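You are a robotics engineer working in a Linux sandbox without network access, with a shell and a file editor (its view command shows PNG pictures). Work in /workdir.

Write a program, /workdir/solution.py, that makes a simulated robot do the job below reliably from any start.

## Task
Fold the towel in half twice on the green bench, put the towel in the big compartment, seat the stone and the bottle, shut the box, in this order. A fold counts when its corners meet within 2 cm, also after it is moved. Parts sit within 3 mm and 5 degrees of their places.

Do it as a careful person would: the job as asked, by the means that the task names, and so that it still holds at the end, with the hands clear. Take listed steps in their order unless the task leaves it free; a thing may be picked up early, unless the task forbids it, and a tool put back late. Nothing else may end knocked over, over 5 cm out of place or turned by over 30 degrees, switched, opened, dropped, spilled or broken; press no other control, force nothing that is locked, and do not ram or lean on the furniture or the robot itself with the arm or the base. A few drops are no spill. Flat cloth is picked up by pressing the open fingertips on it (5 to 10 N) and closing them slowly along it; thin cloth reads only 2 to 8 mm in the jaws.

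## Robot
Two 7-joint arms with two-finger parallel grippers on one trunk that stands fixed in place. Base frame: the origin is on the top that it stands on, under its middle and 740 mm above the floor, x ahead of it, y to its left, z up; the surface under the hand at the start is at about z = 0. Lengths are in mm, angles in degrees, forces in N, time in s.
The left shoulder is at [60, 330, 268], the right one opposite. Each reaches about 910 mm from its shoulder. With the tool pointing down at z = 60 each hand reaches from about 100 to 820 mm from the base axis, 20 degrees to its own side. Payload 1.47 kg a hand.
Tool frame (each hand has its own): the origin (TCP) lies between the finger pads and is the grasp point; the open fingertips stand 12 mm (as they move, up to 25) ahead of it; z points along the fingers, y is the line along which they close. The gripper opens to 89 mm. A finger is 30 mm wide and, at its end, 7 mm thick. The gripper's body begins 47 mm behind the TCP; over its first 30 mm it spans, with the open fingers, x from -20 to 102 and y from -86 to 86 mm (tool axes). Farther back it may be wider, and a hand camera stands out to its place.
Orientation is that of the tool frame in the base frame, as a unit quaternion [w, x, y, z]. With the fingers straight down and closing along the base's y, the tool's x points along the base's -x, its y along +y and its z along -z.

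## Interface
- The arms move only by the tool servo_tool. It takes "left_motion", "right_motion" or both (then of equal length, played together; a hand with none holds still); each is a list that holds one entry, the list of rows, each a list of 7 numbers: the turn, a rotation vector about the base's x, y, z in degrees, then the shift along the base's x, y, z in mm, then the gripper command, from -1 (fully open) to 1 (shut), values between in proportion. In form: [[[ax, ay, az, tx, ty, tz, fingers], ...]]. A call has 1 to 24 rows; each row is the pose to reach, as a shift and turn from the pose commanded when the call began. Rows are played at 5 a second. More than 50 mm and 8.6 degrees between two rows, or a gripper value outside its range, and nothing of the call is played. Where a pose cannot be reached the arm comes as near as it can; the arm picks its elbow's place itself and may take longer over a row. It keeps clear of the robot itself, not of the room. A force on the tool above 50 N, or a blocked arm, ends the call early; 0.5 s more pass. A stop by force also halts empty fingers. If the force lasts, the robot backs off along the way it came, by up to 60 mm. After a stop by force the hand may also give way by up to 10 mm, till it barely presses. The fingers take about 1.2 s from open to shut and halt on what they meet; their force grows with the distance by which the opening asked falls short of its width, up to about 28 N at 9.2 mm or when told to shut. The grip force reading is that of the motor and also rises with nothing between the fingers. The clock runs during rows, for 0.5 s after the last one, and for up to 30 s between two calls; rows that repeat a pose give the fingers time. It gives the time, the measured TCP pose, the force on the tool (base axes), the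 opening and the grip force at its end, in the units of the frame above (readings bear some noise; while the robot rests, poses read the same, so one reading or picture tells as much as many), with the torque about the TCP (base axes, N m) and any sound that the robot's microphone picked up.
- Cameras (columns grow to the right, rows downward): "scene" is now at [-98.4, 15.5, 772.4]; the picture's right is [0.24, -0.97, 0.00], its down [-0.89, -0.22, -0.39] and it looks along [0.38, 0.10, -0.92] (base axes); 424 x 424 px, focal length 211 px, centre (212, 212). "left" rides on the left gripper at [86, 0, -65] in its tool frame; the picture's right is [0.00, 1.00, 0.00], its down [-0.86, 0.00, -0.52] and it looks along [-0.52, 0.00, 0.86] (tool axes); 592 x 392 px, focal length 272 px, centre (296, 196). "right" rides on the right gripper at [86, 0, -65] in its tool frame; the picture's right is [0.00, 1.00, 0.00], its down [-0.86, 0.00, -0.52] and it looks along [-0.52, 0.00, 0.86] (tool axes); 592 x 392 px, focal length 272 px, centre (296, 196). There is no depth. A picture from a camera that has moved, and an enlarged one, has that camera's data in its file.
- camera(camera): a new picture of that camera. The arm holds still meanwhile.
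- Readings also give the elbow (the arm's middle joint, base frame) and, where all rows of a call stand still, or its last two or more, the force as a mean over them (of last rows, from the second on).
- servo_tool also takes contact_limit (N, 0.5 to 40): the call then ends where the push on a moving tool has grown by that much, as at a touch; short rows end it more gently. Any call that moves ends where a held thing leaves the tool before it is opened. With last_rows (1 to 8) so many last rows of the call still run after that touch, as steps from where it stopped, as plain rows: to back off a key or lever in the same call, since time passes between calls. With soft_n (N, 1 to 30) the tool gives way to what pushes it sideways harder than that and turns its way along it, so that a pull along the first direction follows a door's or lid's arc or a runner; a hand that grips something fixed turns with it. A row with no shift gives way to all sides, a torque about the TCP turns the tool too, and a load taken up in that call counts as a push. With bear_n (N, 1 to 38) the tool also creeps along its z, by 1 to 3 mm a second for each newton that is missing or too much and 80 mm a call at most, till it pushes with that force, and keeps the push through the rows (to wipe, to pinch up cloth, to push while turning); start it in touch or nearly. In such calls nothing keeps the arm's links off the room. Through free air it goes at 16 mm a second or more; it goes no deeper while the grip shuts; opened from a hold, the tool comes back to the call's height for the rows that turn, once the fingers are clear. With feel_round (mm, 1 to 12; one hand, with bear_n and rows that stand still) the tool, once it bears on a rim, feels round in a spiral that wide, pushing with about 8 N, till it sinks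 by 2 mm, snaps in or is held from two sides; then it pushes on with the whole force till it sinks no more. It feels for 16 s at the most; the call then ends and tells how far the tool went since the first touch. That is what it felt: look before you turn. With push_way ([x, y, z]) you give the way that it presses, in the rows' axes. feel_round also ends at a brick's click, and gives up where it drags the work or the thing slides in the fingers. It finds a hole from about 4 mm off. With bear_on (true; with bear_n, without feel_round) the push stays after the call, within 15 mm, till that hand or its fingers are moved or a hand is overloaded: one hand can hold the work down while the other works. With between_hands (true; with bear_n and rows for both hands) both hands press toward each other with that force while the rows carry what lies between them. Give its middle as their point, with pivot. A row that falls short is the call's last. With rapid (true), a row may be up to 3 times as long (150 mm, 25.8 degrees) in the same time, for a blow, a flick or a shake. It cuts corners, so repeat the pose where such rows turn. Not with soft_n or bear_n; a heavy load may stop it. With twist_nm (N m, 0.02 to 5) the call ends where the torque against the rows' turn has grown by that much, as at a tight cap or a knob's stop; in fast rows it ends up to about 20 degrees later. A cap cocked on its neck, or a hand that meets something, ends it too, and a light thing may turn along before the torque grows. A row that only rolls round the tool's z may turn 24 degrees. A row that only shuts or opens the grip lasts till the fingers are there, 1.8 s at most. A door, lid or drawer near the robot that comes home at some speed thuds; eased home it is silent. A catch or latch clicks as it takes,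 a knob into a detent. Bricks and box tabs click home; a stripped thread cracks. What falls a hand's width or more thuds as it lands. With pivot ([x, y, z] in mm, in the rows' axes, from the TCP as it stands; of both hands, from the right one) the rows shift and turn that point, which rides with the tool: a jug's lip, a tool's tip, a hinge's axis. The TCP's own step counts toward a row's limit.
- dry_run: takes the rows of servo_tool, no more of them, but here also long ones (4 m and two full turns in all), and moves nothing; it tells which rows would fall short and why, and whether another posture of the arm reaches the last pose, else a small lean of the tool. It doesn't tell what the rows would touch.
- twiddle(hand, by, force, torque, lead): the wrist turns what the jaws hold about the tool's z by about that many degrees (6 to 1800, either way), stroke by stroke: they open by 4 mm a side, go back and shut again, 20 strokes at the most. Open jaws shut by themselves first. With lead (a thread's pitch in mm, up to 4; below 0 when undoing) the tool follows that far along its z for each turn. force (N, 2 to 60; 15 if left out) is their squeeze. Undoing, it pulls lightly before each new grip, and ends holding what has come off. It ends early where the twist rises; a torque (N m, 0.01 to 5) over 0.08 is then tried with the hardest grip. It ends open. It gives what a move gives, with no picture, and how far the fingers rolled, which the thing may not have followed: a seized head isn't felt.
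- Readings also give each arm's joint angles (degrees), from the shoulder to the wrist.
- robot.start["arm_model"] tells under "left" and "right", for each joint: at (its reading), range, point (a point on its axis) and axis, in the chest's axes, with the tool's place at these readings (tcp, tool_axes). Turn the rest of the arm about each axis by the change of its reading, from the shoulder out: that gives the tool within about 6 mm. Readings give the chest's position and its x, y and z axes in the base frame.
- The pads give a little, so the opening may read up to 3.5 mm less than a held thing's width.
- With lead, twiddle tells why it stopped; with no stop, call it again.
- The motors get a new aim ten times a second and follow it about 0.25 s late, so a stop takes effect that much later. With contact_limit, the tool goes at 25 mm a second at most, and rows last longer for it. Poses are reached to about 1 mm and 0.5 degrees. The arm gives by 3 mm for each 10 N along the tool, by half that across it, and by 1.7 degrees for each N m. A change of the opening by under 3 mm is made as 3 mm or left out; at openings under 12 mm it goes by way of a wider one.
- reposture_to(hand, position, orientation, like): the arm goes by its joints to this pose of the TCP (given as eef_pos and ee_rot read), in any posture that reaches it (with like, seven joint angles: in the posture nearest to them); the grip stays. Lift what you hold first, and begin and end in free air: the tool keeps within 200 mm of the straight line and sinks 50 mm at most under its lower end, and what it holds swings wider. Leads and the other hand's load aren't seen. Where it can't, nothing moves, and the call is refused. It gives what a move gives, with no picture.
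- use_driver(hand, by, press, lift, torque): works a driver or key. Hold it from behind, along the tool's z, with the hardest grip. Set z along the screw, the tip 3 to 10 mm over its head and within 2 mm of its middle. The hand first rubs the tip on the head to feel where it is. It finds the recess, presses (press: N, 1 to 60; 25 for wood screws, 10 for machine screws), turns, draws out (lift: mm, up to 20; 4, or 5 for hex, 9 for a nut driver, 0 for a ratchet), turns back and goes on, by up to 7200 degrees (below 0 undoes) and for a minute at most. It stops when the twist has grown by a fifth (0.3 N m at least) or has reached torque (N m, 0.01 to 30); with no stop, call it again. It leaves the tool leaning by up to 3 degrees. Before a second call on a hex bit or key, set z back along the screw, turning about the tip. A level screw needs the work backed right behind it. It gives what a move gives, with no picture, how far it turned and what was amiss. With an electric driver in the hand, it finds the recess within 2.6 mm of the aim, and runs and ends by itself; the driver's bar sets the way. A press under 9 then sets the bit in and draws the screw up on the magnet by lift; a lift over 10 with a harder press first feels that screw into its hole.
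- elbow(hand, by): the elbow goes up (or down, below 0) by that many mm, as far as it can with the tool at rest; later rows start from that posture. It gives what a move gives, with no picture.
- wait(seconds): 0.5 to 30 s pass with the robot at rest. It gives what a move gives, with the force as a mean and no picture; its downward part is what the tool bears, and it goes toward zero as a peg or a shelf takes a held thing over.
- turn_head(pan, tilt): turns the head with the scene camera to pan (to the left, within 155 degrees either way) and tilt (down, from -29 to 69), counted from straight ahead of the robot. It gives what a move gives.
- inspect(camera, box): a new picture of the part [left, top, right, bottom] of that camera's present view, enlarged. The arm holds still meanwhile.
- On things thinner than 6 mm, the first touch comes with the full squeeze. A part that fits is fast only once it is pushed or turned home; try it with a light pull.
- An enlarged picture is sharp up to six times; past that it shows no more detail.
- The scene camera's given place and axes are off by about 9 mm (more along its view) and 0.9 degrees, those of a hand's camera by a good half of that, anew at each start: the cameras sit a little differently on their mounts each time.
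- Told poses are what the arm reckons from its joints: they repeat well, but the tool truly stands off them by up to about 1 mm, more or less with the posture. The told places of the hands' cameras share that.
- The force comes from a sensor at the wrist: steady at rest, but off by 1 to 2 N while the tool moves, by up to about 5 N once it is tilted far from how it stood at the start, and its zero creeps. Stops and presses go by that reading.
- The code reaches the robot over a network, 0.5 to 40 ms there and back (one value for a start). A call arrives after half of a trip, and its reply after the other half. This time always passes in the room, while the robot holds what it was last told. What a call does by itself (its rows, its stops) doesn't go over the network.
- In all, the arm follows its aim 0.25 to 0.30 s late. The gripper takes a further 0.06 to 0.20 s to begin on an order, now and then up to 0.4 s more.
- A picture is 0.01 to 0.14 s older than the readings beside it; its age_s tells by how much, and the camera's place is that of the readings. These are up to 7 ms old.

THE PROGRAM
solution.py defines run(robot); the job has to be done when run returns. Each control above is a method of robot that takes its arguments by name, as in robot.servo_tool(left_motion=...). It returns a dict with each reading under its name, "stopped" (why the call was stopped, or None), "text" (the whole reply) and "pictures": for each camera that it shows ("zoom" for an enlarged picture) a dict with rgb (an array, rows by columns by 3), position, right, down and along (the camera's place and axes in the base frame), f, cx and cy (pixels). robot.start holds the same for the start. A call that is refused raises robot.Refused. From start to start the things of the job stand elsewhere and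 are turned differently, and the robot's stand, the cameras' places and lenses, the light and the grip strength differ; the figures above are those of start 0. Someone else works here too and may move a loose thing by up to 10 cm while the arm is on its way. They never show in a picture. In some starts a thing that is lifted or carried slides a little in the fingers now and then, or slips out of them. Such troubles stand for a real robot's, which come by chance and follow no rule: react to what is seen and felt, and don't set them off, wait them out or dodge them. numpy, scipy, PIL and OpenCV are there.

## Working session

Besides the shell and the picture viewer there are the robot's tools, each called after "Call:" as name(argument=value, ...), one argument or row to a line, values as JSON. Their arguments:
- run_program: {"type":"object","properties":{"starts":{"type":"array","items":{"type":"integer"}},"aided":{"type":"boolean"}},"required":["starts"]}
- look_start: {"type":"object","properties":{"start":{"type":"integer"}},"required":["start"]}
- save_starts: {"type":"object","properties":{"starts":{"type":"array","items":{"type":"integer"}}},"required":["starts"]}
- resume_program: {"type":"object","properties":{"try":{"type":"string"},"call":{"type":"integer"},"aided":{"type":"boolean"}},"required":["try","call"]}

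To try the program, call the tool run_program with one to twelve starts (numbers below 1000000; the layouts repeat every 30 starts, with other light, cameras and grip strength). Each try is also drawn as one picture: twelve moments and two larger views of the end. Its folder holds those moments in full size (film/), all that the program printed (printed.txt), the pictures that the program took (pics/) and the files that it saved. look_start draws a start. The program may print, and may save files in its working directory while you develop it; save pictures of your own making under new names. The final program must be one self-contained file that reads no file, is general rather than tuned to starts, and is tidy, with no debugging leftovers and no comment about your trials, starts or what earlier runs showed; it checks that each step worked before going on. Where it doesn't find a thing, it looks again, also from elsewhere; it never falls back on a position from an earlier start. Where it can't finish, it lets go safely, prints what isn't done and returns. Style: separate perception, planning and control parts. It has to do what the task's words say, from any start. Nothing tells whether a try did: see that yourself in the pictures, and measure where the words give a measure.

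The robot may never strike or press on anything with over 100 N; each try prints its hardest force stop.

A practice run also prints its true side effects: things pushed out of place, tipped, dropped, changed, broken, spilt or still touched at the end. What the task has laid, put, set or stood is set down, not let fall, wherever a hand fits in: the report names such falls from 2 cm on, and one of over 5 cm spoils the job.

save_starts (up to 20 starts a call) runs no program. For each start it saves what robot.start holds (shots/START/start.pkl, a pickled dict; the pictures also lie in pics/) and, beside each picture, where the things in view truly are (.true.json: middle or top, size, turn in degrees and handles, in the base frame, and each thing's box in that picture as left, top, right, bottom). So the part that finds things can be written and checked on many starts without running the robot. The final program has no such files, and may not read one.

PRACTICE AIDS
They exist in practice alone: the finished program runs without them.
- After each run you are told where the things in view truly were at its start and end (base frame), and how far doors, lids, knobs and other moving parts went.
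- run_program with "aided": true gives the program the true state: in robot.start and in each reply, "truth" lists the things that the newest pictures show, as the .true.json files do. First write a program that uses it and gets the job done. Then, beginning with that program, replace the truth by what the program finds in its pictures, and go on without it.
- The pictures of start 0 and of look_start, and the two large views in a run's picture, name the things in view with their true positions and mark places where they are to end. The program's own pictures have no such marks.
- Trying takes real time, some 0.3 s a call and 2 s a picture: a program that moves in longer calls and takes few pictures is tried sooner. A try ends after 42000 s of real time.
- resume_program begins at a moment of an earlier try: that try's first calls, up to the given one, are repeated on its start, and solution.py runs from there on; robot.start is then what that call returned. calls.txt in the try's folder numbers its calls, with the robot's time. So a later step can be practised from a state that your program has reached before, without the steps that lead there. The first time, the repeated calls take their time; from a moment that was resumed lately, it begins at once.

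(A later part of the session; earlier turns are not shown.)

View /workdir/dev/m.png

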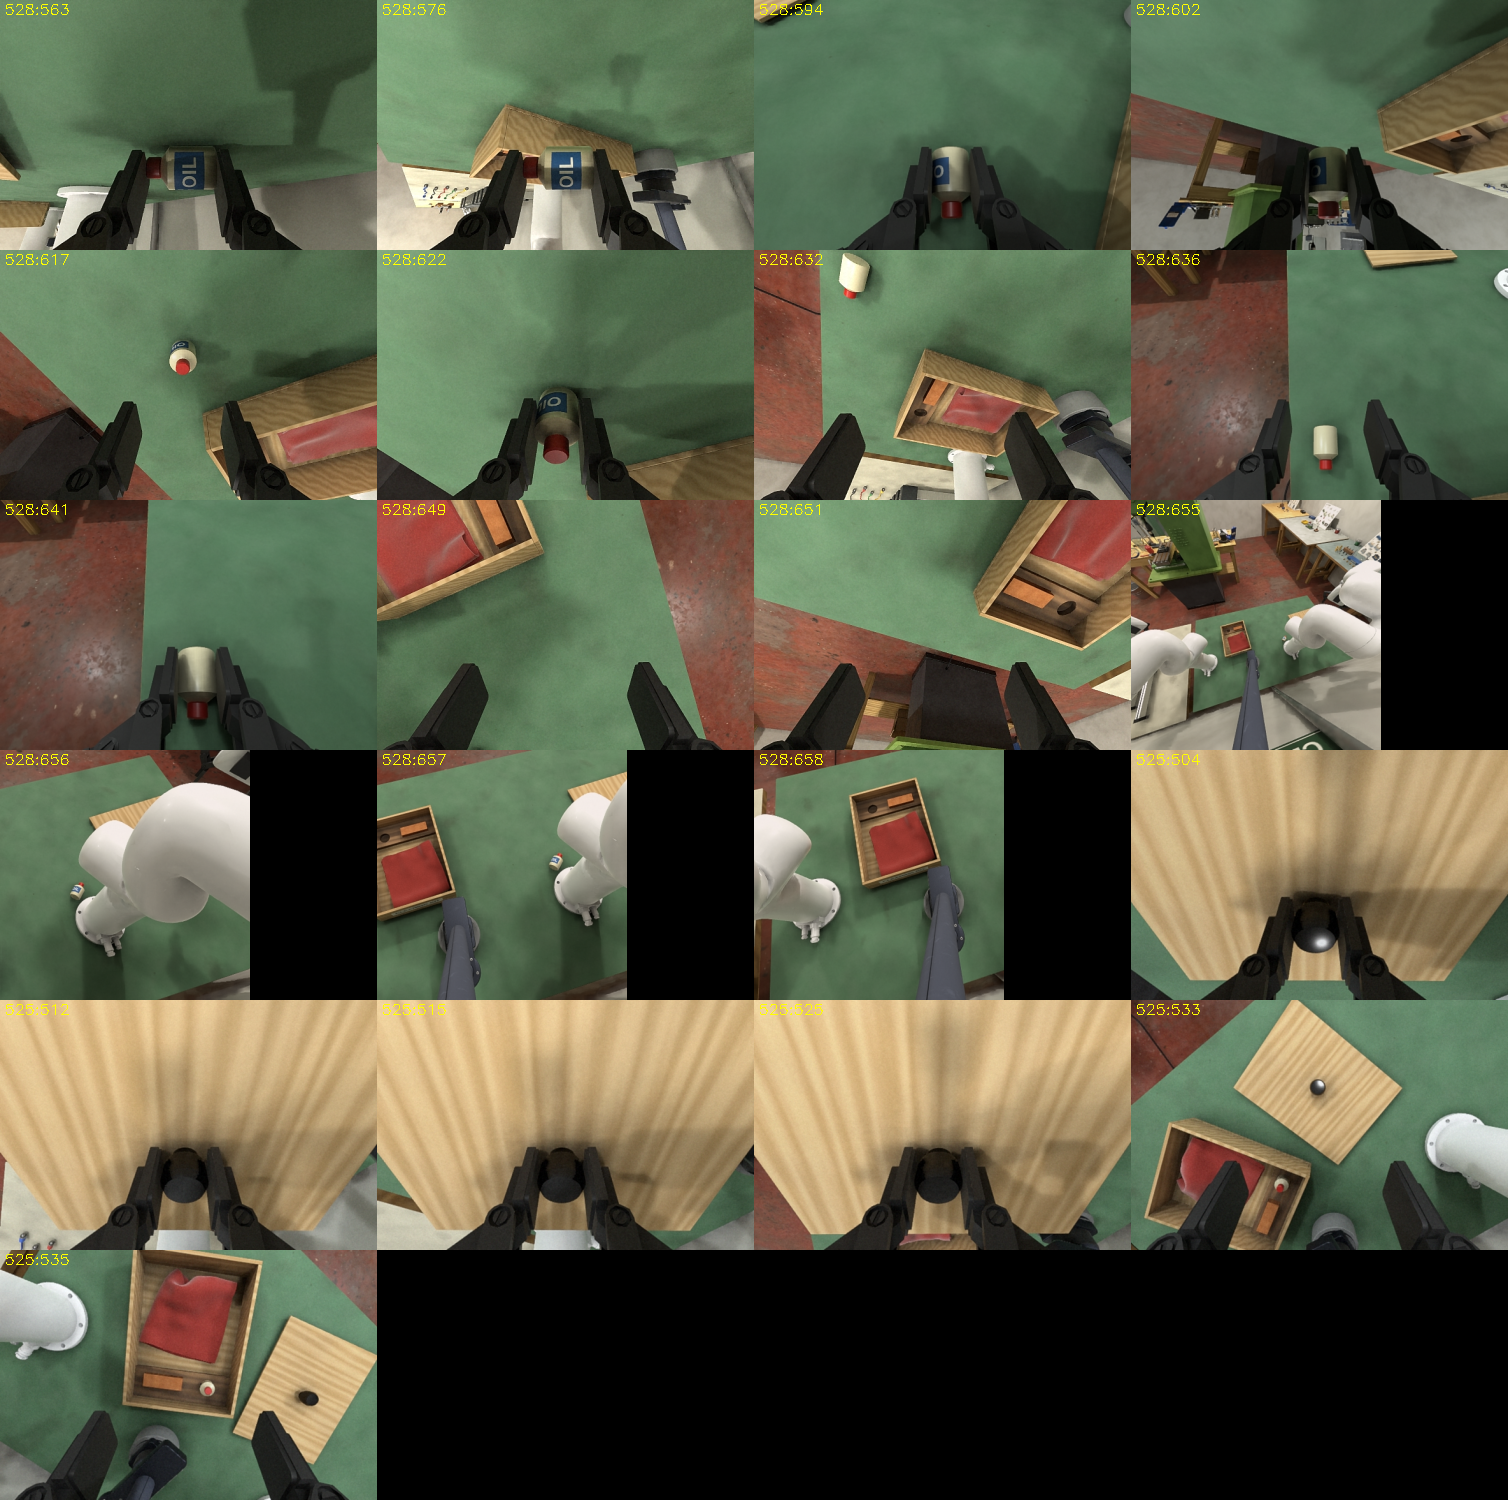

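```bash
cd /workdir && cat src/g_parts.py; grep -n "^FEET\|^NOOKS" -A3 src/*.py
```

```text
# ======================================================================================
# Planning: looking, and moving the rigid things
# ======================================================================================

HOVER = {"stone": 90.0, "bottle": 90.0, "lid": 110.0}
LEEWAY = {"stone": 50.0, "bottle": 80.0, "lid": 12.0}
EDGE_ROOM = {"stone": 100.0, "bottle": 150.0, "lid": 0.0}
FINGER_ROOM = 26.0


def looking_posture(hand, target, distance, room, joints, avoid=None):
    """The posture nearest to `joints` in which the hand's camera looks at `target`, well away from the point `avoid`."""
    yaws, pitches = np.array(list(itertools.product(range(0, 360, 15), (22, 36, 8, -10)))).T
    axes = tool_axes(yaws, pitches)
    cameras = target - axes @ (distance * unit([-0.34, 0, 0.94]))
    postures = upright_posture(hand, Pose(cameras - axes @ [86.0, 0, -65.0], axes))
    margins = np.minimum(posture_gap(hand, postures, room, resting_posture(other(hand))) - 15, posture_margin(hand, postures, room) - 4)
    costs = (np.abs(postures - joints) @ [1, 1, 0, 1, 0.5, 0.5, 0.4]) + 6 * np.abs(pitches - 22)
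    if avoid is not None:
        costs = costs + 15 * (0.45 * distance - norm(cameras - avoid)).clip(0)
    return postures[np.argmin(np.where(margins > 0, costs, np.inf))] if margins.max() > 0 else None


def grips_of(thing, seating):
    """The ways to hold a thing: poses of the tool in the thing's axes, the widths held and a cost for each."""
    if not thing.upright:
        ways = [(yaw, pitch, 45 if yaw % 180 else 28) for yaw in range(0, 360, 90) for pitch in range(-60, 61, 15)]
    elif thing.name != "stone":
        ways = itertools.product(range(0, 360, 15), range(-42, 43, 14), [30 if thing.name == "lid" else 28])
    elif seating:
        ways = itertools.product((0, 180), (-40.5, *range(-40, 41, 8), 40.5), [25])
    else:
        ways = [(yaw, pitch, 75 if yaw % 180 == 90 else 25) for yaw in (0, 16, 90, 164, 180, 196, 270, 344) for pitch in range(-63, 64, 7)]
    yaws, pitches, widths = np.array(list(ways), float).reshape(-1, 3).T
    lowest = 17.0 if thing.name == "lid" else 14.0 if seating else 8.0 if thing.floor > 0 else 6.0
    tips = (lowest + 14.0 * np.abs(np.sin(np.radians(pitches))))[:, None] * UP
    axes = tool_axes(yaws, pitches)
    grips = Pose(tips - axes[..., 2] * tip_length(widths)[:, None], axes)
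    if not thing.upright:
        body = np.outer(widths == 28, [1, 0, 0]) * (8 * axes[:, :1, 2] - 7)
        grips = lying(np.zeros(2), 0).inverse().then(grips.shifted(body))
    elif thing.name == "stone" and seating:
        grips = grips.shifted(-unit(axes[..., 2] * [1, 1, 0]) * 13.0 * (np.abs(pitches) > 40)[:, None])
    askew = (thing.name == "stone") * np.abs(wrap(yaws, 90.0))
    return grips, widths, np.abs(pitches) + (np.abs(pitches) - 42).clip(0) + 0.4 * (widths - 25) + 4 * askew


def access(hand, tools, room, opening, hover):
    """How well the hand gets down to each of these poses; positive where it can."""
    opening = np.minimum(opening, FULL_OPENING)
    points = gripper_points(opening)
    margins = [np.minimum(3 * things_gap(tools, points, [*room.prisms.values(), *FEET]), 40.0),
               40 * (things_gap(tools, points, [disc((0, 0), 2000.0)]) - 1.5), -400 * (tools.axes[..., 2, 2] + 0.4)]
    return np.min(margins + [posture_margin(hand, upright_posture(hand, tools.shifted(lift * UP)), room, opening)
                             for lift in (0.0, hover)], axis=0)


def seat_poses(name, box):
    """The poses in which a thing sits in its place; round and even things have several."""
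    yaws = np.arange(0, 360, 15 if name == "bottle" else 180)
    return box.pose.then(Pose(np.tile(SEATS[name], (len(yaws), 1)), turn(2, yaws)))


@dataclass
class Carry:
    hand: str
    grip: Pose
    width: float
    goal: Pose
    worth: float


def best_goal(name, hand, grip, width, goals, goal_costs, room):
    """The carry to the best of `goals` for a thing that is held in a given way, or None."""
    setting = access(hand, goals.then(grip), room.without(name).with_open_box(), width + 8, HOVER[name])
    worth = np.where(setting > 0, 2 * np.minimum(setting, 15) - goal_costs, -np.inf)
    return Carry(hand, grip, width, goals[worth.argmax()], worth.max()) if setting.max() > 0 else None


def plan_carry(thing, goals, goal_costs, room, ways=None):
    """The best hand and grip, out of all or the given ones, to take a thing to one of `goals`, or None."""
    grips, widths, costs = ways or grips_of(thing, False)
    around, best = room.around(thing), None
    for hand in HANDS:
        taking = access(hand, thing.pose.then(grips), around, widths + FINGER_ROOM, HOVER[thing.name])
        merits = taking - costs
        for index in sorted(np.flatnonzero(taking > 0), key=lambda index: -merits[index])[:4500 // len(goals.point)]:
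            if best and best.worth >= merits[index] + 25 - np.min(goal_costs):
                break
            carry = best_goal(thing.name, hand, grips[index], widths[index], goals, goal_costs - merits[index], room)
            if carry and (best is None or carry.worth > best.worth):
                best = carry
    return best


def has_route(thing, carry, room):
    """Whether the arm can take a thing from over where it lies to over the goal of a carry."""
    hand, room, load = carry.hand, room.without(thing.name), thing.pose.then(carry.grip).inward(thing.skin)
    start, goal = (upright_posture(hand, pose.then(carry.grip).shifted(HOVER[thing.name] * UP)) for pose in (thing.pose, carry.goal))
    idle = resting_posture(other(hand))
    return find_route(hand, start, goal, lambda trial: posture_gap(hand, trial, room, idle, carry.width, load) - 2, room, True) is not None


def plan_seating(thing, box, room):
    """The carry to a thing's seat with a grip that leans little more than the seat calls for, or None."""
    if thing.floor > 0 or not thing.upright:
        return None
    seats, (grips, widths, costs) = seat_poses(thing.name, box), grips_of(thing, True)
    setting = [access(hand, seats[0].then(grips), room.without(*SEATS).with_open_box(), widths + 8, HOVER[thing.name]) for hand in HANDS]
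    fair = costs <= costs[np.max(setting, axis=0) > 0].min(initial=99.0) + (16 if thing.name == "stone" else 28)
    return plan_carry(thing, seats, 0.0, room, (grips[fair], widths[fair], costs[fair]))


def plan_nudge(thing, room):
    """A hand, its pose with the shut fingertips on top of a hemmed-in thing and the shift that draws it free; or None."""
    around, outline = room.around(thing), thing.prism.lattice(25)
    shifts = np.r_[np.zeros((1, 2)), 42.0 * direction(np.arange(0, 360, 15))]
    points = outline + shifts[:, None]
    gaps = [prism.distance(points).min(1) for prism in [*around.prisms.values(), *FEET]] + [-room.bench.distance(points).max(1)]
    crowding = ((50 - np.array(gaps)).clip(0) ** 2).sum(0)
    if thing.name == "lid" or crowding[0] - crowding.min() < 300:
        return None
    shift = at_height(shifts[crowding.argmin()], 0.0)
    top = at_height(thing.pose.outward([0, 0, 15.0])[:2], thing.prism.height)
    yaws, pitches, offsets = np.array(list(itertools.product(range(0, 360, 15), (0, 15, -15, 30, -30), (0.0, 0.12)))).T
    axes = tool_axes(yaws, pitches)
    lower_corner = axes[..., 2] * tip_length(0.0) - 14.0 * np.sign(axes[:, 2:, 0].round(2)) * axes[..., 0]
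    tools = Pose(top + offsets[:, None] * shift - lower_corner, axes)
    margins = np.array([np.minimum(*(access(hand, tools.shifted(way), around, 0.0, 60.0) for way in (0.0, shift))) for hand in HANDS])
    across = np.abs(axes[..., 1] @ unit(shift))
    worth = np.where(margins > 0, np.minimum(margins, 15) - np.abs(pitches) - across * (20 + 200 * offsets) - 20 * offsets, -np.inf)
    hand, index = np.unravel_index(worth.argmax(), worth.shape)
    return (HANDS[hand], tools[index], shift) if margins.max() > 0 else None


def free_poses(thing, room, cost_of, limit=np.inf):
    """Batches of (poses, costs) of a thing on free parts of the bench, from the cheapest up to a limit.

    `cost_of` judges the points that the thing would cover. A bottle on its side may also stay so, at the last.
    """
    big = thing.name == "lid"
    yaws, spots = thing.yaw + np.arange(0, 360, 15 if big else 45), room.bench.lattice(20 if big else 35)
    spots = spots[room.without(thing.name).clearance(spots) > min(thing.prism.size) / 2]
    spots, yaws = np.tile(spots, (len(yaws), 1)), np.repeat(yaws, len(spots))
    outline = Thing(thing.name, standing((0, 0), 0)).prism.lattice(32)
    points = spots[:, None] + outline @ np.swapaxes(turn(2, yaws)[:, :2, :2], 1, 2)
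    neighbours = [prism.distance(points) - 26 * big for name, prism in room.without(thing.name).prisms.items() if name in SEATS]
    clearance = reduce(np.minimum, neighbours, room.without(*SEATS).clearance(points)).min(1)
    free = np.flatnonzero(clearance > (12 if big else 35))
    costs = np.full(len(spots), np.inf)
    costs[free] = cost_of(points[free]) - 0.3 * clearance[free].clip(max=40 if big else 80)
    costs += (EDGE_ROOM[thing.name] - room.inland(spots)).clip(0)
    order = np.argsort(costs)[:(costs < limit).sum()]
    order = np.r_[order[:300], order[300::len(order) // 900 + 1]] if thing.upright else order[:300]
    for rest in [standing] + [lying] * (not thing.upright):
        for batch in np.array_split(order, len(order) // 150 + 1) if len(order) else ():
            yield rest(spots[batch], yaws[batch]), costs[batch]


def handy_poses(thing, target, room):
    """Free poses that both hands reach well, above all the one that is nearer to the thing `target`."""
    near, far = sorted((point[:2] for point in SHOULDER.values()), key=lambda point: norm(point - target.centre))

    def cost_of(points):
        spots = points.mean(1)
        excess = [np.abs(norm(spots - near) - 430) - 110, np.abs(norm(spots - far) - 460) - 140, 200 - spots[:, 0]]
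        return 0.2 * np.clip(excess, 0, None).sum(0)

    return free_poses(thing, room, cost_of)


def plan_relay(thing, box, room, to_seat=False):
    """A carry to a spot on the bench from which a hand can take the thing to its seat; else, unless `to_seat`, to any."""
    fallback = None
    for goals, costs in handy_poses(thing, box, room):
        carry = plan_carry(thing, goals, costs, room)
        if carry and has_route(thing, carry, room):
            if plan_seating(Thing(thing.name, carry.goal), box, room):
                return carry
            fallback = fallback or carry
    return None if to_seat else fallback


def plan_parking(thing, leeway_of, room):
    """A carry that takes a thing out of the way, or to where a second one does, or at least farther off; else None.

    `leeway_of` tells for a thing's name and the points that it covers how far out of the way it is.
    """
    def cost_of(points):
        shared = np.max([norm(points - SHOULDER[hand][:2]) for hand in HANDS], axis=0).min(-1)
        leeway = leeway_of(thing.name, points)
        way = thing.centre + np.linspace(0, points.mean(-2) - thing.centre, 12)
        carrying = 0.08 * norm(way[-1] - way[0]) + 60 * (thing.name != "lid") * (room.prisms["box"].distance(way).min(0) < 0)
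        return 0.3 * (850 - shared).clip(0) + 3 * (25 + LEEWAY[thing.name] / 2 - leeway).clip(0) + 1000 * (leeway < 6) + carrying

    def carries(start, batches):
        planned = (plan_carry(start, goals, costs, room) for goals, costs in batches)
        return (carry for carry in planned if carry and has_route(start, carry, room))

    clear = list(free_poses(thing, room, cost_of, 900.0))
    relays = (relay for relay in carries(thing, handy_poses(thing, thing, room)) if any(carries(Thing(thing.name, relay.goal), clear)))
    farther = free_poses(thing, room, cost_of, cost_of(thing.prism.lattice(32)) - 80.0)
    return next(itertools.chain(carries(thing, clear), relays if clear else (), carries(thing, farther)), None)
src/a_head.py:220:FEET = [disc((x, side * 330), radius, height) for x, radius, height in ((60, 63, 14), (60, 50, 268), (-15, 25, 60))
src/a_head.py-221-        for side in (1, -1)] + [disc((0, 0), 46, 100)]
src/a_head.py:222:NOOKS = [disc((-70, 0), 110), disc((20, 330), 150), disc((20, -330), 150)]
src/a_head.py-223-
src/a_head.py-224-
src/a_head.py-225-@dataclass
```

```bash
cd /workdir && cp solution.py dev/final_227.py && cat src/e_arm.py && sed -n 46,140p src/f_route.py
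```

```text
# ======================================================================================
# Planning: the arms and the room
# ======================================================================================

JOINT_SIGNS = {"left": np.array([-1, 1, -1, 1, -1, 1, -1]), "right": np.ones(7)}
JOINT_LOW = np.array([-175, -116, -175, -3, -175, -95, -175])
JOINT_HIGH = np.array([175, 118, 175, 170, 175, 178, 175])
LINKS = np.array([[0, 0, 0], [0, 0, 0], [52.5, 0, 293], [-77.5, 0, 342.5], [0, 0, 0], [-76, 0, 97], [0, 0, 150]])
# Spheres round the links: joint, place in that joint's axes, radius.
ARM_SPHERES = [(1, (0, 55, 0), 55), (1, (0, -55, 0), 55), (1, (0, 0, 100), 80), (1, (0, 0, 200), 58),
               (2, (52, 50, 293), 50), (2, (52, -50, 293), 50), (2, (15, 0, 260), 58),
               (3, (-77, 0, 60), 58), (3, (-77, 0, 150), 48), (3, (-77, 0, 240), 55),
               (5, (0, 35, 0), 44), (5, (0, -35, 0), 44), (5, (-76, 0, 0), 42), (5, (-76, 0, 60), 42),
               (6, (0, 14, 30), 40), (6, (0, -14, 30), 40), (6, (0, 25, 76), 29), (6, (0, -25, 76), 29),
               (6, (-86, 0, 85), 22), (6, (42, 0, 53), 22), (6, (0, 0, 125), 20), (6, (0, 0, 158), 17)]
SPHERE_JOINTS = np.array([sphere[0] for sphere in ARM_SPHERES])
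SPHERE_PLACES = np.array([sphere[1] for sphere in ARM_SPHERES], float)
SPHERE_RADII = np.array([sphere[2] for sphere in ARM_SPHERES], float)
WRIST_SPHERES = slice(9, 16)
# The fixed parts of the robot, as upright or leaning rods: foot, head, radius.
POSTS = [((60, 330, 0), (60, 330, 268), 50), ((60, -330, 0), (60, -330, 268), 50),
         ((0, 0, 0), (0, 0, 30), 46), ((0, 0, 60), (-162, 0, 730), 24)]


def gripper_points(opening):
    """Points on the skin of the fingers, their linkage, the gripper's body and its camera, in tool axes."""
    tip, half = tip_length(opening), opening / 2
    side = [(14, half + 6, tip), (15, half + 12.5, tip - 10), (15, half + 12.5, tip - 28), (15, half + 15, tip - 45),
            (12, half + 30, tip - 54), (12, 50 + 0.4 * opening, -38), (26, 50, -47), (26, 0, -47)]
    points = [(x * sx, y * sy, z) for x, y, z in side for sx in (-1, 0, 1) for sy in (-1, 1)]
    points += [(x, y, -49) for x in (70, 102) for y in (-16, 16)]
    return np.stack([np.stack(np.broadcast_arrays(*point, tip)[:3], -1) for point in points], -2)


def arm_chain(hand, joints):
    """Origins and axes of the seven joints, and the tool's pose, for any array of postures."""
    joints = np.asarray(joints, float)
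    origin, frame = np.broadcast_to(SHOULDER[hand], joints.shape[:-1] + (3,)), np.eye(3)
    origins, frames = [], []
    for index in range(7):
        frame = frame @ turn(2 - index % 2, joints[..., index])
        origins.append(origin)
        frames.append(frame)
        origin = origin + frame @ LINKS[index]
    return np.stack(origins, -2), np.stack(frames, -3), Pose(origin, frame * [-1, -1, 1])


def arm_spheres(hand, joints):
    origins, frames, _ = arm_chain(hand, joints)
    return origins[..., SPHERE_JOINTS, :] + (frames[..., SPHERE_JOINTS, :, :] @ SPHERE_PLACES[..., None])[..., 0]


def upright_posture(hand, pose):
    """Joint angles with the elbow straight up for any array of poses; NaN where the arm is too short."""
    point = np.asarray(pose.point, float)
    ahead = np.broadcast_to(pose.axes[..., 2], point.shape)
    flange = point - 247.0 * ahead - SHOULDER[hand]
    upper, lower = norm(LINKS[2]), norm(LINKS[3])
    forearm = outward = unit(flange * [1, 1, 0])
    with np.errstate(invalid="ignore"):
        for last in [False] * 13 + [True]:
            offset = unit(forearm - ahead * (forearm * ahead).sum(-1, keepdims=True))
            wrist = flange - offset * np.where((offset * outward).sum(-1, keepdims=True) > -0.3, 76.0, -76.0)
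            span = norm(wrist)
            cosines = np.stack([(upper ** 2 + span ** 2 - lower ** 2) / (2 * upper * span),
                                (lower ** 2 + span ** 2 - upper ** 2) / (2 * lower * span)])
            bends = np.degrees(np.arccos(cosines if last else cosines.clip(-1, 1)))
            slope = np.degrees(np.arctan2(norm(wrist[..., :2]), wrist[..., 2]))
            swing, lift, reach = heading(wrist), slope - bends[0] - 10.16, slope + bends[1] + 12.75
            frame = turn(2, swing) @ turn(1, reach)
            forearm = frame[..., 2]
        rest = np.swapaxes(frame, -1, -2) @ (pose.axes * [-1, -1, 1])
        bent = np.sign((offset * (flange - wrist)).sum(-1, keepdims=True))
        joints = np.stack([swing, lift, 0 * swing, reach - lift, heading(bent * rest[..., 2]),
                           bent[..., 0] * np.degrees(np.arccos(rest[..., 2, 2].clip(-1, 1))),
                           heading(bent * rest[..., 2, :] * [-1, 1, 1])], -1)
        return np.where(norm(arm_chain(hand, joints)[2].point - point)[..., None] < 1.0, joints, np.nan)


def follow(hand, joints, poses):
    """The postures that the arm goes through along rows: it moves its joints as little as it can."""
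    joints, postures = np.array(joints, float), []
    for pose in poses:
        for _ in range(3):
            origins, frames, tool = arm_chain(hand, joints)
            axes = np.array([frames[index][:, 2 - index % 2] for index in range(7)])
            jacobian = np.vstack([np.cross(axes, tool.point - origins).T / 1000, axes.T])
            error = np.r_[(pose.point - tool.point) / 1000, np.radians(turn_vector(pose.axes @ tool.axes.T))]
            step = jacobian.T @ np.linalg.solve(jacobian @ jacobian.T + 1e-5 * np.eye(6), error)
            joints = joints + np.degrees(step.clip(-0.3, 0.3))
        reached = norm(arm_chain(hand, joints)[2].point - pose.point) < 3.0
        postures.append(joints if reached else joints * np.nan)
    return np.array(postures)


def joint_slack(joints):
    return np.nan_to_num(np.minimum(joints - JOINT_LOW, JOINT_HIGH - joints).min(-1), nan=-90.0)


def arms_gap(joints):
    left, right = (arm_spheres(hand, joints[hand]) for hand in HANDS)
    squares = (left ** 2).sum(-1)[..., None] + (right ** 2).sum(-1)[..., None, :] - 2 * left @ np.swapaxes(right, -1, -2)
    gaps = np.sqrt(np.abs(squares)) - (SPHERE_RADII[:, None] + SPHERE_RADII)
    return np.nan_to_num(gaps.min((-1, -2)), nan=-99.0)


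def room_gap(hand, joints, walls):
    """Least distance of the arm from the walls (point, inward normal) and from the robot's fixed parts."""
    spheres = arm_spheres(hand, joints)
    gaps = [((spheres[..., :2] - point) @ normal - SPHERE_RADII).min(-1) for point, normal in walls]
    for foot, head, radius in POSTS:
        rod = np.subtract(head, foot)
        own = norm(np.subtract(head, SHOULDER[hand])) < 1
        chosen = SPHERE_JOINTS >= 5 if own else SPHERE_JOINTS >= 0
        offsets = spheres[..., chosen, :] - foot
        along = (offsets @ rod / (rod @ rod)).clip(0, 1)[..., None]
        gaps.append((norm(offsets - along * rod) - radius - SPHERE_RADII[chosen]).min(-1))
    return np.nan_to_num(np.min(gaps, axis=0), nan=-99.0)


def reach_slack(joints):
    """How much farther the arm could stretch."""
    return np.nan_to_num(649.0 * (1 - np.cos(np.radians(joints[..., 3] - 22.9) / 2)) - 3.0, nan=-99.0)


def things_gap(pose, local_points, prisms):
    """Least distance from the prisms of points that ride with the tool."""
    points = pose.point[..., None, :] + local_points @ np.swapaxes(pose.axes, -1, -2)
    gap = np.full(points.shape[:-2], 999.0)
    for prism in prisms:
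        gap = np.minimum(gap, np.maximum(prism.distance(points), points[..., 2] - prism.height).min(-1))
    return np.nan_to_num(gap, nan=-99.0)


def straight(start, goal, step=45.0, count=None):
    """Poses on the straight way from `start` (left out) to `goal`."""
    shift, twist = goal.point - start.point, turn_vector(goal.axes @ start.axes.T)
    count = count or int(max(1, np.ceil(norm(shift) / step), np.ceil(norm(twist) / 8.0)))
    return [Pose(start.point + shift * part, turn_matrix(twist * part) @ start.axes)
            for part in np.arange(1, count + 1) / count]
def posture_gap(hand, joints, room, other_joints, opening=FULL_OPENING, load=None):
    """Least distance of a travelling arm from everything; `load` has points of a held thing, in tool axes."""
    tool = arm_chain(hand, joints)[2]
    prisms = [*room.prisms.values(), *FEET, disc((0, 0), 2000.0, HULLS["box"][:, 2].max())]
    gaps = [room_gap(hand, joints, room.walls), things_gap(tool, gripper_points(opening), prisms),
            arms_gap({hand: joints, other(hand): other_joints})]
    if load is not None:
        walls = [Rect(point - 500 * normal, heading(normal), (1000, 4000), 2000.0) for point, normal in room.walls]
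        gaps.append(things_gap(tool, load, prisms + walls + [disc((-30, 0), 50, 500)]))
        points = tool.point[..., None, :] + load[::2] @ np.swapaxes(tool.axes, -1, -2)
        for arm, posture, last in ((hand, joints, 3), (other(hand), other_joints, 6)):
            distances = norm(points[..., None, :] - arm_spheres(arm, posture)[..., None, SPHERE_JOINTS <= last, :])
            gaps.append((distances - SPHERE_RADII[SPHERE_JOINTS <= last]).min((-1, -2)))
    return np.min(gaps, axis=0)


def posture_margin(hand, joints, room, opening=FULL_OPENING):
    """How far a posture is from those that the robot cannot or will not take beside the resting other arm."""
    spheres = arm_spheres(hand, joints)[..., WRIST_SPHERES, :]
    margins = [3 * (joint_slack(joints) - 3), reach_slack(joints), room_gap(hand, joints, room.walls) - 13,
               things_gap(arm_chain(hand, joints)[2], gripper_points(opening), FEET[2:4]) - 21,
               arms_gap({hand: joints, other(hand): resting_posture(other(hand))}) - 32, 3 * (joints[..., 5] - 6)]
    for prism in [*room.prisms.values(), disc((0, 0), 2000.0)]:
        gaps = np.maximum(prism.distance(spheres), spheres[..., 2] - prism.height) - SPHERE_RADII[WRIST_SPHERES]
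        margins.append(3 * gaps.min(-1))
    margins += [3 * (np.abs(joints - posture).max(-1) - 12) for arm, posture in room.refused if arm == hand]
    return np.nan_to_num(np.min(margins, axis=0), nan=-99.0)


def tucked_posture(hand, swing, radius, height, wrist):
    point = at_height(SHOULDER[hand][:2] + radius * direction(swing), height)
    joints = upright_posture(hand, Pose(point, tool_axes(swing + 180)))
    joints[[0, 6]] = swing, wrist
    return joints


def leg_is_plain(hand, postures):
    """Whether the tool stays so near its straight line that the arm takes this leg as it is."""
    points = arm_chain(hand, postures)[2].point
    line = points[-1] - points[0]
    along = ((points - points[0]) @ line / max(line @ line, 1.0)).clip(0, 1)[:, None]
    sag = min(points[0, 2], points[-1, 2]) - points[:, 2].min()
    return norm(points - points[0] - along * line).max() < 160.0 and sag < 35.0


def exposure(points, room):
    """How much of a load's way leads near the edge of what the hands reach, high over the bench or across the box."""
    risks = (190 - room.inland(points)).clip(0) / 80 + (points[:, 2] - 130).clip(0) / 150
    return norm(np.diff(points, axis=0)) @ (risks ** 2 + 0.8 * (room.prisms["box"].distance(points) < 20))[1:]


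def find_route(hand, start, goal, gap_of, room, laden=False):
    """Postures to pass on the way to `goal` so that `gap_of` stays wide, or None."""
    def legs_of(route):
        return [np.linspace(a, b, int(np.abs(b - a)[:6].max() / 3 + abs(b[6] - a[6]) / 12) + 3) for a, b in zip(route, route[1:])]

    def cost_of(route):
        risk = exposure(arm_chain(hand, np.concatenate(legs_of(route)))[2].point, room) if laden else 0.0
        return (np.abs(np.diff(route, axis=0)).max(1) + 35).sum() + risk

    wanted = min(35.0, gap_of(start) - 3.0, gap_of(goal) - 3.0)
    routes = [[start, goal]]
    for parts in ([0.5], [0.0], [1.0], [0.0, 1.0], [0.25, 0.75], [0.0, 0.5, 1.0], [0.0, 0.33, 0.67, 1.0]):
        for radius, height in itertools.product((430, 340, 260, 210), (135,) * laden + (180, 300, 420)):
            between = [start + (goal - start) * part for part in parts]
            routes.append([start, *(tucked_posture(hand, joints[0] + joints[2], radius, height, joints[6]) for joints in between), goal])
    best, best_gap = None, min(8.0, wanted)
    for route in sorted(routes, key=cost_of):
        legs = legs_of(route)
        gap = gap_of(np.concatenate(legs)).min()
        if gap > best_gap - 1e-6 and all(leg_is_plain(hand, leg) for leg in legs) and all(
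                posture_margin(hand, posture, room) > 0 for posture in route[1:-1]):
            best, best_gap = route[1:], gap
            if gap >= wanted:
                break
    return best


def resting_posture(hand):
    side = 1 if hand == "left" else -1
    return tucked_posture(hand, side * 55.0, 320.0, 260.0, 0.0)
```

```bash
cd /workdir/dev && cat > t123.py <<'EOF'
from lay import *
import lib,time
L=layouts(); room,things=room_of(L[18]); room=room.without('stone','bottle','lid')
th=Thing('bottle',lying(np.array([145.,-297]),-133.)); print(th.prism, th.pose.point)
around=room.around(th); top=at_height(th.pose.outward([0,0,15.])[:2],th.prism.height); print(top)
for hand in HANDS:
  for pitch in (0,30,45,55,65,-30,-45,-55,-65):
    for roll in (0,30,50):
      yaws=np.arange(0,360,15.); axes=tool_axes(yaws,pitch+0*yaws,roll+0*yaws)
      lc=axes[...,2]*tip_length(0.)-14*np.sign(axes[:,2:,0].round(2))*axes[...,0]
      tools=Pose(top-lc,axes); m=access(hand,tools,around,0.,60.)
      if m.max()>-8: print(hand,pitch,roll,yaws[m.argmax()],m.max().round())
g,w,c=grips_of(th,False)
for hand in HANDS: m=access(hand,th.pose.then(g),around,w+FINGER_ROOM,90.); print(hand,m.max())
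EOF
timeout 300 python3 t123.py; grep -n "def tool_axes" -A6 ../src/a_head.py
```

```text
Rect(centre=array([ 145.24, -296.74]), yaw=47.000003814697266, size=(44.300018310546875, 27.79999542236328), height=np.float64(27.900000000000002), rim=0.0) [ 160.34 -280.54   14.  ]
[ 150.11 -291.51   27.9 ]
left 0 50 120.0 22.0
left 30 30 60.0 9.0
left 30 50 90.0 23.0
left 45 30 90.0 19.0
left 45 50 75.0 22.0
left 55 30 90.0 22.0
left -30 30 150.0 10.0
left -30 50 135.0 23.0
left -45 0 195.0 -2.0
left -45 30 150.0 18.0
left -45 50 150.0 22.0
right 0 50 120.0 22.0
right 30 30 60.0 5.0
right 30 50 90.0 23.0
right 45 0 75.0 -3.0
right 45 30 90.0 22.0
right 45 50 75.0 22.0
right 55 0 105.0 -3.0
right 55 30 75.0 23.0
right -30 30 165.0 5.0
right -30 50 135.0 23.0
right -45 0 210.0 7.0
right -45 30 135.0 22.0
right -45 50 105.0 22.0
left -28.863304649704318
right -14.44276339206911
113:def tool_axes(yaw, pitch=0.0, roll=0.0):
114-    """Fingers down with the camera on the side opposite to `yaw`; a positive pitch leans the wrist that way too."""
115-    return turn(2, yaw) @ turn(0, roll) @ turn(1, pitch) @ FINGERS_DOWN
116-
117-
118-def tip_length(opening):
119-    """How far the fingertips stand ahead of the tool's origin; the fingers swing on links of 55 mm."""
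```

```bash
cd /workdir && cat > /tmp/ed2.py <<'EOF'
import sys; sys.path.insert(0, '/workdir/dev')
from ed import *
between('g_parts', '    yaws, pitches, offsets = np.array(list(itertools.product(range(0, 360, 15), (0, 15', '    hand, index = np.unravel_index', '''    ways = itertools.product(range(0, 360, 15), range(-45, 46, 15), (0, 30, 50), (-0.2 * (not thing.upright), 0.12))
    yaws, pitches, rolls, offsets = np.array(list(ways)).T
    axes = tool_axes(yaws, pitches, rolls)
    lower_corner = axes[..., 2] * tip_length(0.0) - (axes[..., :2] * np.sign(axes[:, 2:, :2].round(2))) @ (14.0, 6.0)
    tools = Pose(top + offsets[:, None] * shift - lower_corner, axes)
    margins = np.array([np.minimum(*(access(hand, tools.shifted(way), around, 0.0, 60.0) for way in (0.0, shift))) for hand in HANDS])
    across = np.abs(axes[..., 1] @ unit(shift))
    costs = np.hypot(pitches, rolls) + across * (20 + 200 * offsets.clip(0)) + 20 * offsets
    worth = np.where(margins > 0, np.minimum(margins, 15) - costs, -np.inf)
''')
sub('g_parts', '''    """A hand, its pose with the shut fingertips on top of a hemmed-in thing and the shift that draws it free; or None."""
''', '''    """A hand, its pose with the shut fingertips on a hemmed-in thing and the shift that draws it free; or None.

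    A bottle on its side is best raked from just behind its ridge.
    """
''')
sub('i_parts', '''        if touched:
            arms.shift(hand, shift, step=4.0, bear_n=3.0, push_way=[0.0, 0.0, -1.0])
        arms.move({hand: arms.aim[hand].at(140.0)}, step=20.0)
''', '''        arms.shift(hand, shift, step=4.0, **({"bear_n": 3.0, "push_way": [0.0, 0.0, -1.0]} if touched else {"contact_limit": 6.0}))
        arms.move({hand: arms.aim[hand].at(125.0)}, step=20.0)
''')
sub('i_parts', '''        place.travel(hand, tool.at(max(tool.point[2] + 45.0, 125.0)))
''', '''        place.travel(hand, tool.at(max(tool.point[2] + 45.0, 125.0)).shifted(shift * (tool.axes[2, 2] > -0.8)))
''')
# in-box check
sub('j_folder', '''        if norm(stack - station) > 45 or not self._tips_meet(stroke, stack, floor, self.TIP_REACHES.clip(max=16.5)):
''', '''        reach = min(self.STOWED_REACH + 0.75 * self.stows_made, self.TIP_REACHES[0, 0])
        if norm(stack - station) > 45 or not self._tips_meet(stroke, stack, floor, [(reach, reach)]):
''')
sub('j_folder', '''            self._check_stowed(*feeler)
''', '''            self._check_stowed(*feeler)
        self.stows_made += 1
''')
sub('j_folder', '''        """Feels the corners of the towel in the box."""''', '''        """Feels the corners of the towel in the box; the margin that is asked of them shrinks a little from try to try."""''')
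sub('j_folder', 'self.failed_bites, self.shifts_made, self.spreads_made = [], 0, 0', 'self.failed_bites, self.shifts_made, self.spreads_made, self.stows_made = [], 0, 0, 0')
sub('j_folder', '''    FOUR_LAYERS, TIP_REACHES, BARE_READING = (3.65, 8.0), np.array([(14.5, 14.5), (18.5, 9.0), (9.0, 18.5)]), 0.8
''', '''    FOUR_LAYERS, BARE_READING = (3.7, 8.0), 0.8
    TIP_REACHES, STOWED_REACH = np.array([(14.5, 14.5), (18.5, 9.0), (9.0, 18.5)]), 13.0
''')
EOF
python3 /tmp/ed2.py; cat dev/hooks.py | cut -c1-220; cat dev/tail.py | cut -c1-200 | head -30; grep -n "SEATS *=\|^KNOB\|\"lid\":" src/a_head.py
```

```text
def KK(): return np.array(_S['truth']['towel']['own_corners'], float)
def tw(tag, frame=None):
    t = _S['truth'].get('towel')
    if t:
        K = KK(); D = np.sort(norm(K[:, None] - K)[np.triu_indices(4, 1)]).round().astype(int).tolist()
        L = K if frame is None else np.c_[Rect(frame[:2], frame[2], (0, 0)).inward(K), K[:, 2]]
        note('TOWEL', tag, 'top', int(t['top_z']), str(L.round().astype(int).tolist()).replace(' ', ''), D[1], D[5])
        return D
def keep(place, stroke=None, station=None, **more):
    pickle.dump(dict(bench=vars(place.bench), wall=place.wall, things={n: vars(t.pose) for n, t in place.things.items()}, mounts=place.eyes.mounts, edges=place.edges, opening=place.arms.opening, stroke=stroke and (vars(s
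def restore(robot, path):
    d = pickle.load(open('/workdir/runs/' + path, 'rb')); _S['calls'] = int(path[-7:-4])
    place = _S['place'] = Workplace(Spy(robot))
    place.bench, place.wall = Rect(**d['bench']), d['wall']
    place.things = {n: Thing(n, Pose(**p)) for n, p in d['things'].items()}
    place.eyes.mounts = d['mounts']; place.arms.opening.update(d.get('opening', {}))
    for t in robot.start.get('truth') or []: _S['truth'][t['name']] = t
    n = place.wall[1]; back, *ends, front = sorted(place.bench.sides(10.), key=lambda f: f[:, :2].mean(0) @ n)
    place.edges = d.get('edges', np.r_[front, max(ends, key=lambda f: f[0, :2] @ -left_of(n))])
    return place, d
def folder_of(robot, path):
    place, d = restore(robot, path); f = Folder(place, Packer(place))
    if d.get('stroke'): f.stroke, f.station = Stroke(**d['stroke'][0]), d['stroke'][1]; f.stroke = next((s for s in (HALVE, SPREAD) if s == f.stroke), f.stroke)
    f.middle = None if f.station is None else f.stroke.middle(f.station)
    return f
def stash(f, course, grips): keep(f.place, stance=[vars(j) for j in course.stance], grips=grips, meeting=vars(_S['meeting']), station_=course.station); note('HALVE', course.stance, course.station, course.cost)
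FILM = []; NCOL = 7; PEEK = True
def film(im, tag):
    h, w = im.shape[:2]; im = cv2.resize((255 * (np.asarray(im)[:, (w - h) // 2:][:, :h] / 255) ** .8).astype(np.uint8), (256, 256), interpolation=cv2.INTER_AREA)
    cv2.putText(im, tag, (4, 14), 0, 0.5, (255, 255, 0)); FILM.append(im); ims = FILM + [0 * im] * (-len(FILM) % NCOL)
    cv2.imwrite('strip.png', np.vstack([np.hstack(ims[i:i + NCOL]) for i in range(0, len(ims), NCOL)])[..., ::-1]); cv2.imwrite(f'f{len(FILM):02d}_{tag.split()[0]}.png', im[..., ::-1])
def snap(hand, box, tag): film(list(_S['place'].arms.robot.inspect(camera=hand, box=box)['pictures'].values())[0]['rgb'], tag)
def scene_at(p, r, tag): film(_S['place'].eyes.enlarge('scene', p + drum(r, -r / 2, r / 2)).rgb, tag)
def peek(tag, m):
    _S['meeting'] = m
    if not PEEK: return
    arms = _S['place'].arms; h = m.holder if tag in ('taken', 'hang') else m.runner
    if tag == 'offer': snap(m.holder, [186, 110, 406, 330], tag)
    elif tag == 'ran': scene_at(arms.pose(h).point, 80, tag)
    else: snap(h, [176, 130, 416, 370], tag)
    if 'towel' in _S['truth']: t = arms.pose(h); K = KK(); i = norm(K - t.point).argmin(); note('PEEK', tag, i, t.inward(K[i]) - [0, 0, 24.5])
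def peek2(tag, f):
    if not PEEK: return
    if tag in ('hang',): f.place.overlook(); scene_at(at_height(f.state[:, :2].mean(0), f.state[0, 3] * .6), 220, 'two')
    else:
        for h in f.hands: snap(h, [100, 0, 492, 392], f'{tag} {h}')
def pick(robot, cases):
    n = robot.start['time']
    return min(cases, key=lambda c: abs(float([l for l in open('/workdir/runs/' + c[:-8] + 'calls.txt') if l.startswith(str(int(c[-7:-4])) + ' ')][0].split()[1]) - n))
def turn_no(n):
    import os
    return int(os.getcwd().split('runs/')[-1][:3]) % n
import sys, time, pickle, traceback, functools
np.set_printoptions(precision=1, suppress=True, linewidth=220)
_S = dict(t0=time.time(), truth={}, n=0, place=None, calls=0)
def note(*a):
    p = _S['place']
    with open('log.txt', 'a') as f: print(f"[{_S['calls']} {p.arms.reply['time'] if p else 0:.0f}s]", *[round(float(x), 2) if isinstance(x, (float, np.floating)) else x for x in a], file=f)
class Spy:
    def __init__(s, r): s.r = r; s.start = r.start; s.Refused = r.Refused
    def __getattr__(s, k):
        def call(**kw):
            _S['calls'] += 1
            out = getattr(s.r, k)(**kw)
            for t in out.get('truth') or []: _S['truth'][t['name']] = t
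            if out['stopped'] and 'as much as' not in out['stopped']: note('STOP', k, out['stopped'].split(';')[0], *[p.arms.joints(h).round() if 0 else np.array(out[h + '_joint angles']) * JOINT_SIGN
            for l in out['text'].split('\n'):
                if 'sound' in l or 'thud' in l or 'heard' in l or 'reach' in l: note('TEXT', l.replace('approached as far as the arm can: ', ''), *[np.array(out[h + '_joint angles']) * JOINT_SIGNS[h] 
            if k in ('camera', 'inspect'):
                p = _S['place']; pic = list(out['pictures'].values())[0]; m = p.eyes.mounts[kw['camera']]
                pickle.dump(dict(pic=pic, cam=kw['camera'], mount=np.median(m, 0) if m else np.zeros(6), truth=out.get('truth'), tool={h: (p.arms.pose(h).point, p.arms.pose(h).axes, p.arms.width(h)) f
                pk = _S.get('packer')
                if pk and pk.name and out.get('truth'):
                    t = [t for t in out['truth'] if t['name'] == NAMES[pk.name]]
                    if t:
                        t = t[0]; c = pk.held.pose.outward([0, 0, t['size'][2] / 2])
                        note('INHAND', pk.name, (np.array(t['centre']) - c) @ p.arms.pose(pk.hand).axes, 'yaw', 0 if pk.name == 'bottle' else wrap(t['yaw'] - pk.held.yaw, 180), 'tilt', t['tilt'], 'w',
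            return out
        return call
NAMES = {'box': 'cleaning kit box', 'lid': 'kit box lid', 'stone': 'oilstone', 'bottle': 'dropper bottle'}
def brief(x):
    if isinstance(x, Thing): return f"{x.name}@{x.pose.point} {x.yaw:.1f}{'' if x.upright else ' lying'}"
211:HULLS = {"box": cuboid(202, 264, 0, 62), "shut box": cuboid(202, 264, 0, 67), "lid": cuboid(202, 264, 6, 11),
213:KNOB = drum(15, 11, 39)
216:SEATS = {"stone": (37.6, 88.15, 8.0), "bottle": (-50.05, 89.9, 8.0), "lid": (0.0, 0.0, 56.0)}
```

```bash
cd /workdir && python3 - <<'EOF'
import sys; sys.path.insert(0, '/workdir/dev')
from ed import *
sub('i_parts', '.shifted(shift * (tool.axes[2, 2] > -0.8)))', '.shifted(shift))')
EOF
grep -n "STOWED_REACH\|stows_made" src/j_folder.py | cut -c1-150
cat > dev/e98.py <<'EOF'
PEEK = False
def run(robot):
    import os
    n = int(os.getcwd().split('start')[-1].split('/')[0]); T = lambda: time.time() - _S['t0']
    place = Workplace(robot); packer = Packer(place); place.survey(); arms = place.arms; out = []
    place.towel = Towel([place.overlook()], place.bench)
    tr = lambda k: _S['truth'][NAMES[k]]
    if n in (516, 525, 510):
        lower = Packer._lower
        def _lower(self, goal, beyond=6.0):
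            if beyond == 6.0:
                self.eyes.look('scene'); l, b = tr('lid'), tr('box')
                out.append(f"{self.hand[0]}{np.degrees(np.arccos(-arms.pose(self.hand).axes[2,2])):.0f} off{(np.array(l['centre'][:2])-b['centre'][:2]).round(1)} yaw{wrap(l['yaw']-b['yaw'],180.):.1f} tilt{l['tilt']}")
            lower(self, goal, beyond)
            if beyond == 6.0: out.append(f"h{self._height_over(goal):.1f} F{arms.force(self.hand)}|")
        Packer._lower = _lower
        home = place.things['lid'].centre
        while T() < 260:
            try:
                packer.seat('lid'); packer.seated.clear(); out.append('ok')
            except Trouble as t: out.append(f'!{t}'[:40])
            if T() < 230: packer.clear('lid', lambda _, p: 260 - norm(p - home).max(-1))
    else:
        side = 1 if place.bench.centre[1] > 0 else -1; foot = np.array([60., 330 * side])
        spot = max((foot + 104 * direction(a) for a in (-side * 50, -side * 20, side * 10)), key=lambda p: place.room.without('bottle').clearance(foot + 1.8 * (p - foot)))
        try:
            packer._take('bottle', lambda t: plan_relay(t, place.things['box'], place.room)); h = packer.hand
            Y, P, R = np.array(list(itertools.product(range(0, 360, 15), (-45, 0, 45), (30, 50)))).T; A = tool_axes(Y, P, R); tools = Pose(at_height(spot, 48.) - 0 * A[..., 2], A)
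            tool = tools[access(h, tools, place.room.without('bottle'), 50., 80.).argmax()]
            place.travel(h, tool.shifted(80 * UP)); arms.move({h: tool}, step=15.); arms.grip({h: 50.}); packer.name = None; arms.move({h: tool.shifted(at_height(.5 * (spot - foot), 80.))}, step=15.)
            place.things['bottle'] = Thing('bottle', standing(spot, 0.)); place.rest(*HANDS)
        except Trouble as t: out.append(f'setup !{t}'[:40])
        for _ in range(6):
            if T() > 330: break
            try:
                place.measure('bottle'); b = tr('bottle'); out.append(f"r{norm(b['centre'][:2] - foot):.0f} z{b['centre'][2]:.0f}")
                packer.put_aside('bottle', lambda t: plan_relay(t, place.things['box'], place.room)); out.append('ok'); break
            except Trouble as t: out.append(f'!{t}'[:30])
    print(*out, f"{T():.0f}")
EOF
python3 dev/build.py; sh dev/b.sh dev/cloth.py dev/e98.py; python3 dev/chk.py
```

```text
7:    TIP_REACHES, STOWED_REACH = np.array([(14.5, 14.5), (18.5, 9.0), (9.0, 18.5)]), 13.0
14:        self.failed_bites, self.shifts_made, self.spreads_made, self.stows_made = [], 0, 0, 0
307:        reach = min(self.STOWED_REACH + 0.75 * self.stows_made, self.TIP_REACHES[0, 0])
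321:        self.stows_made += 1
```

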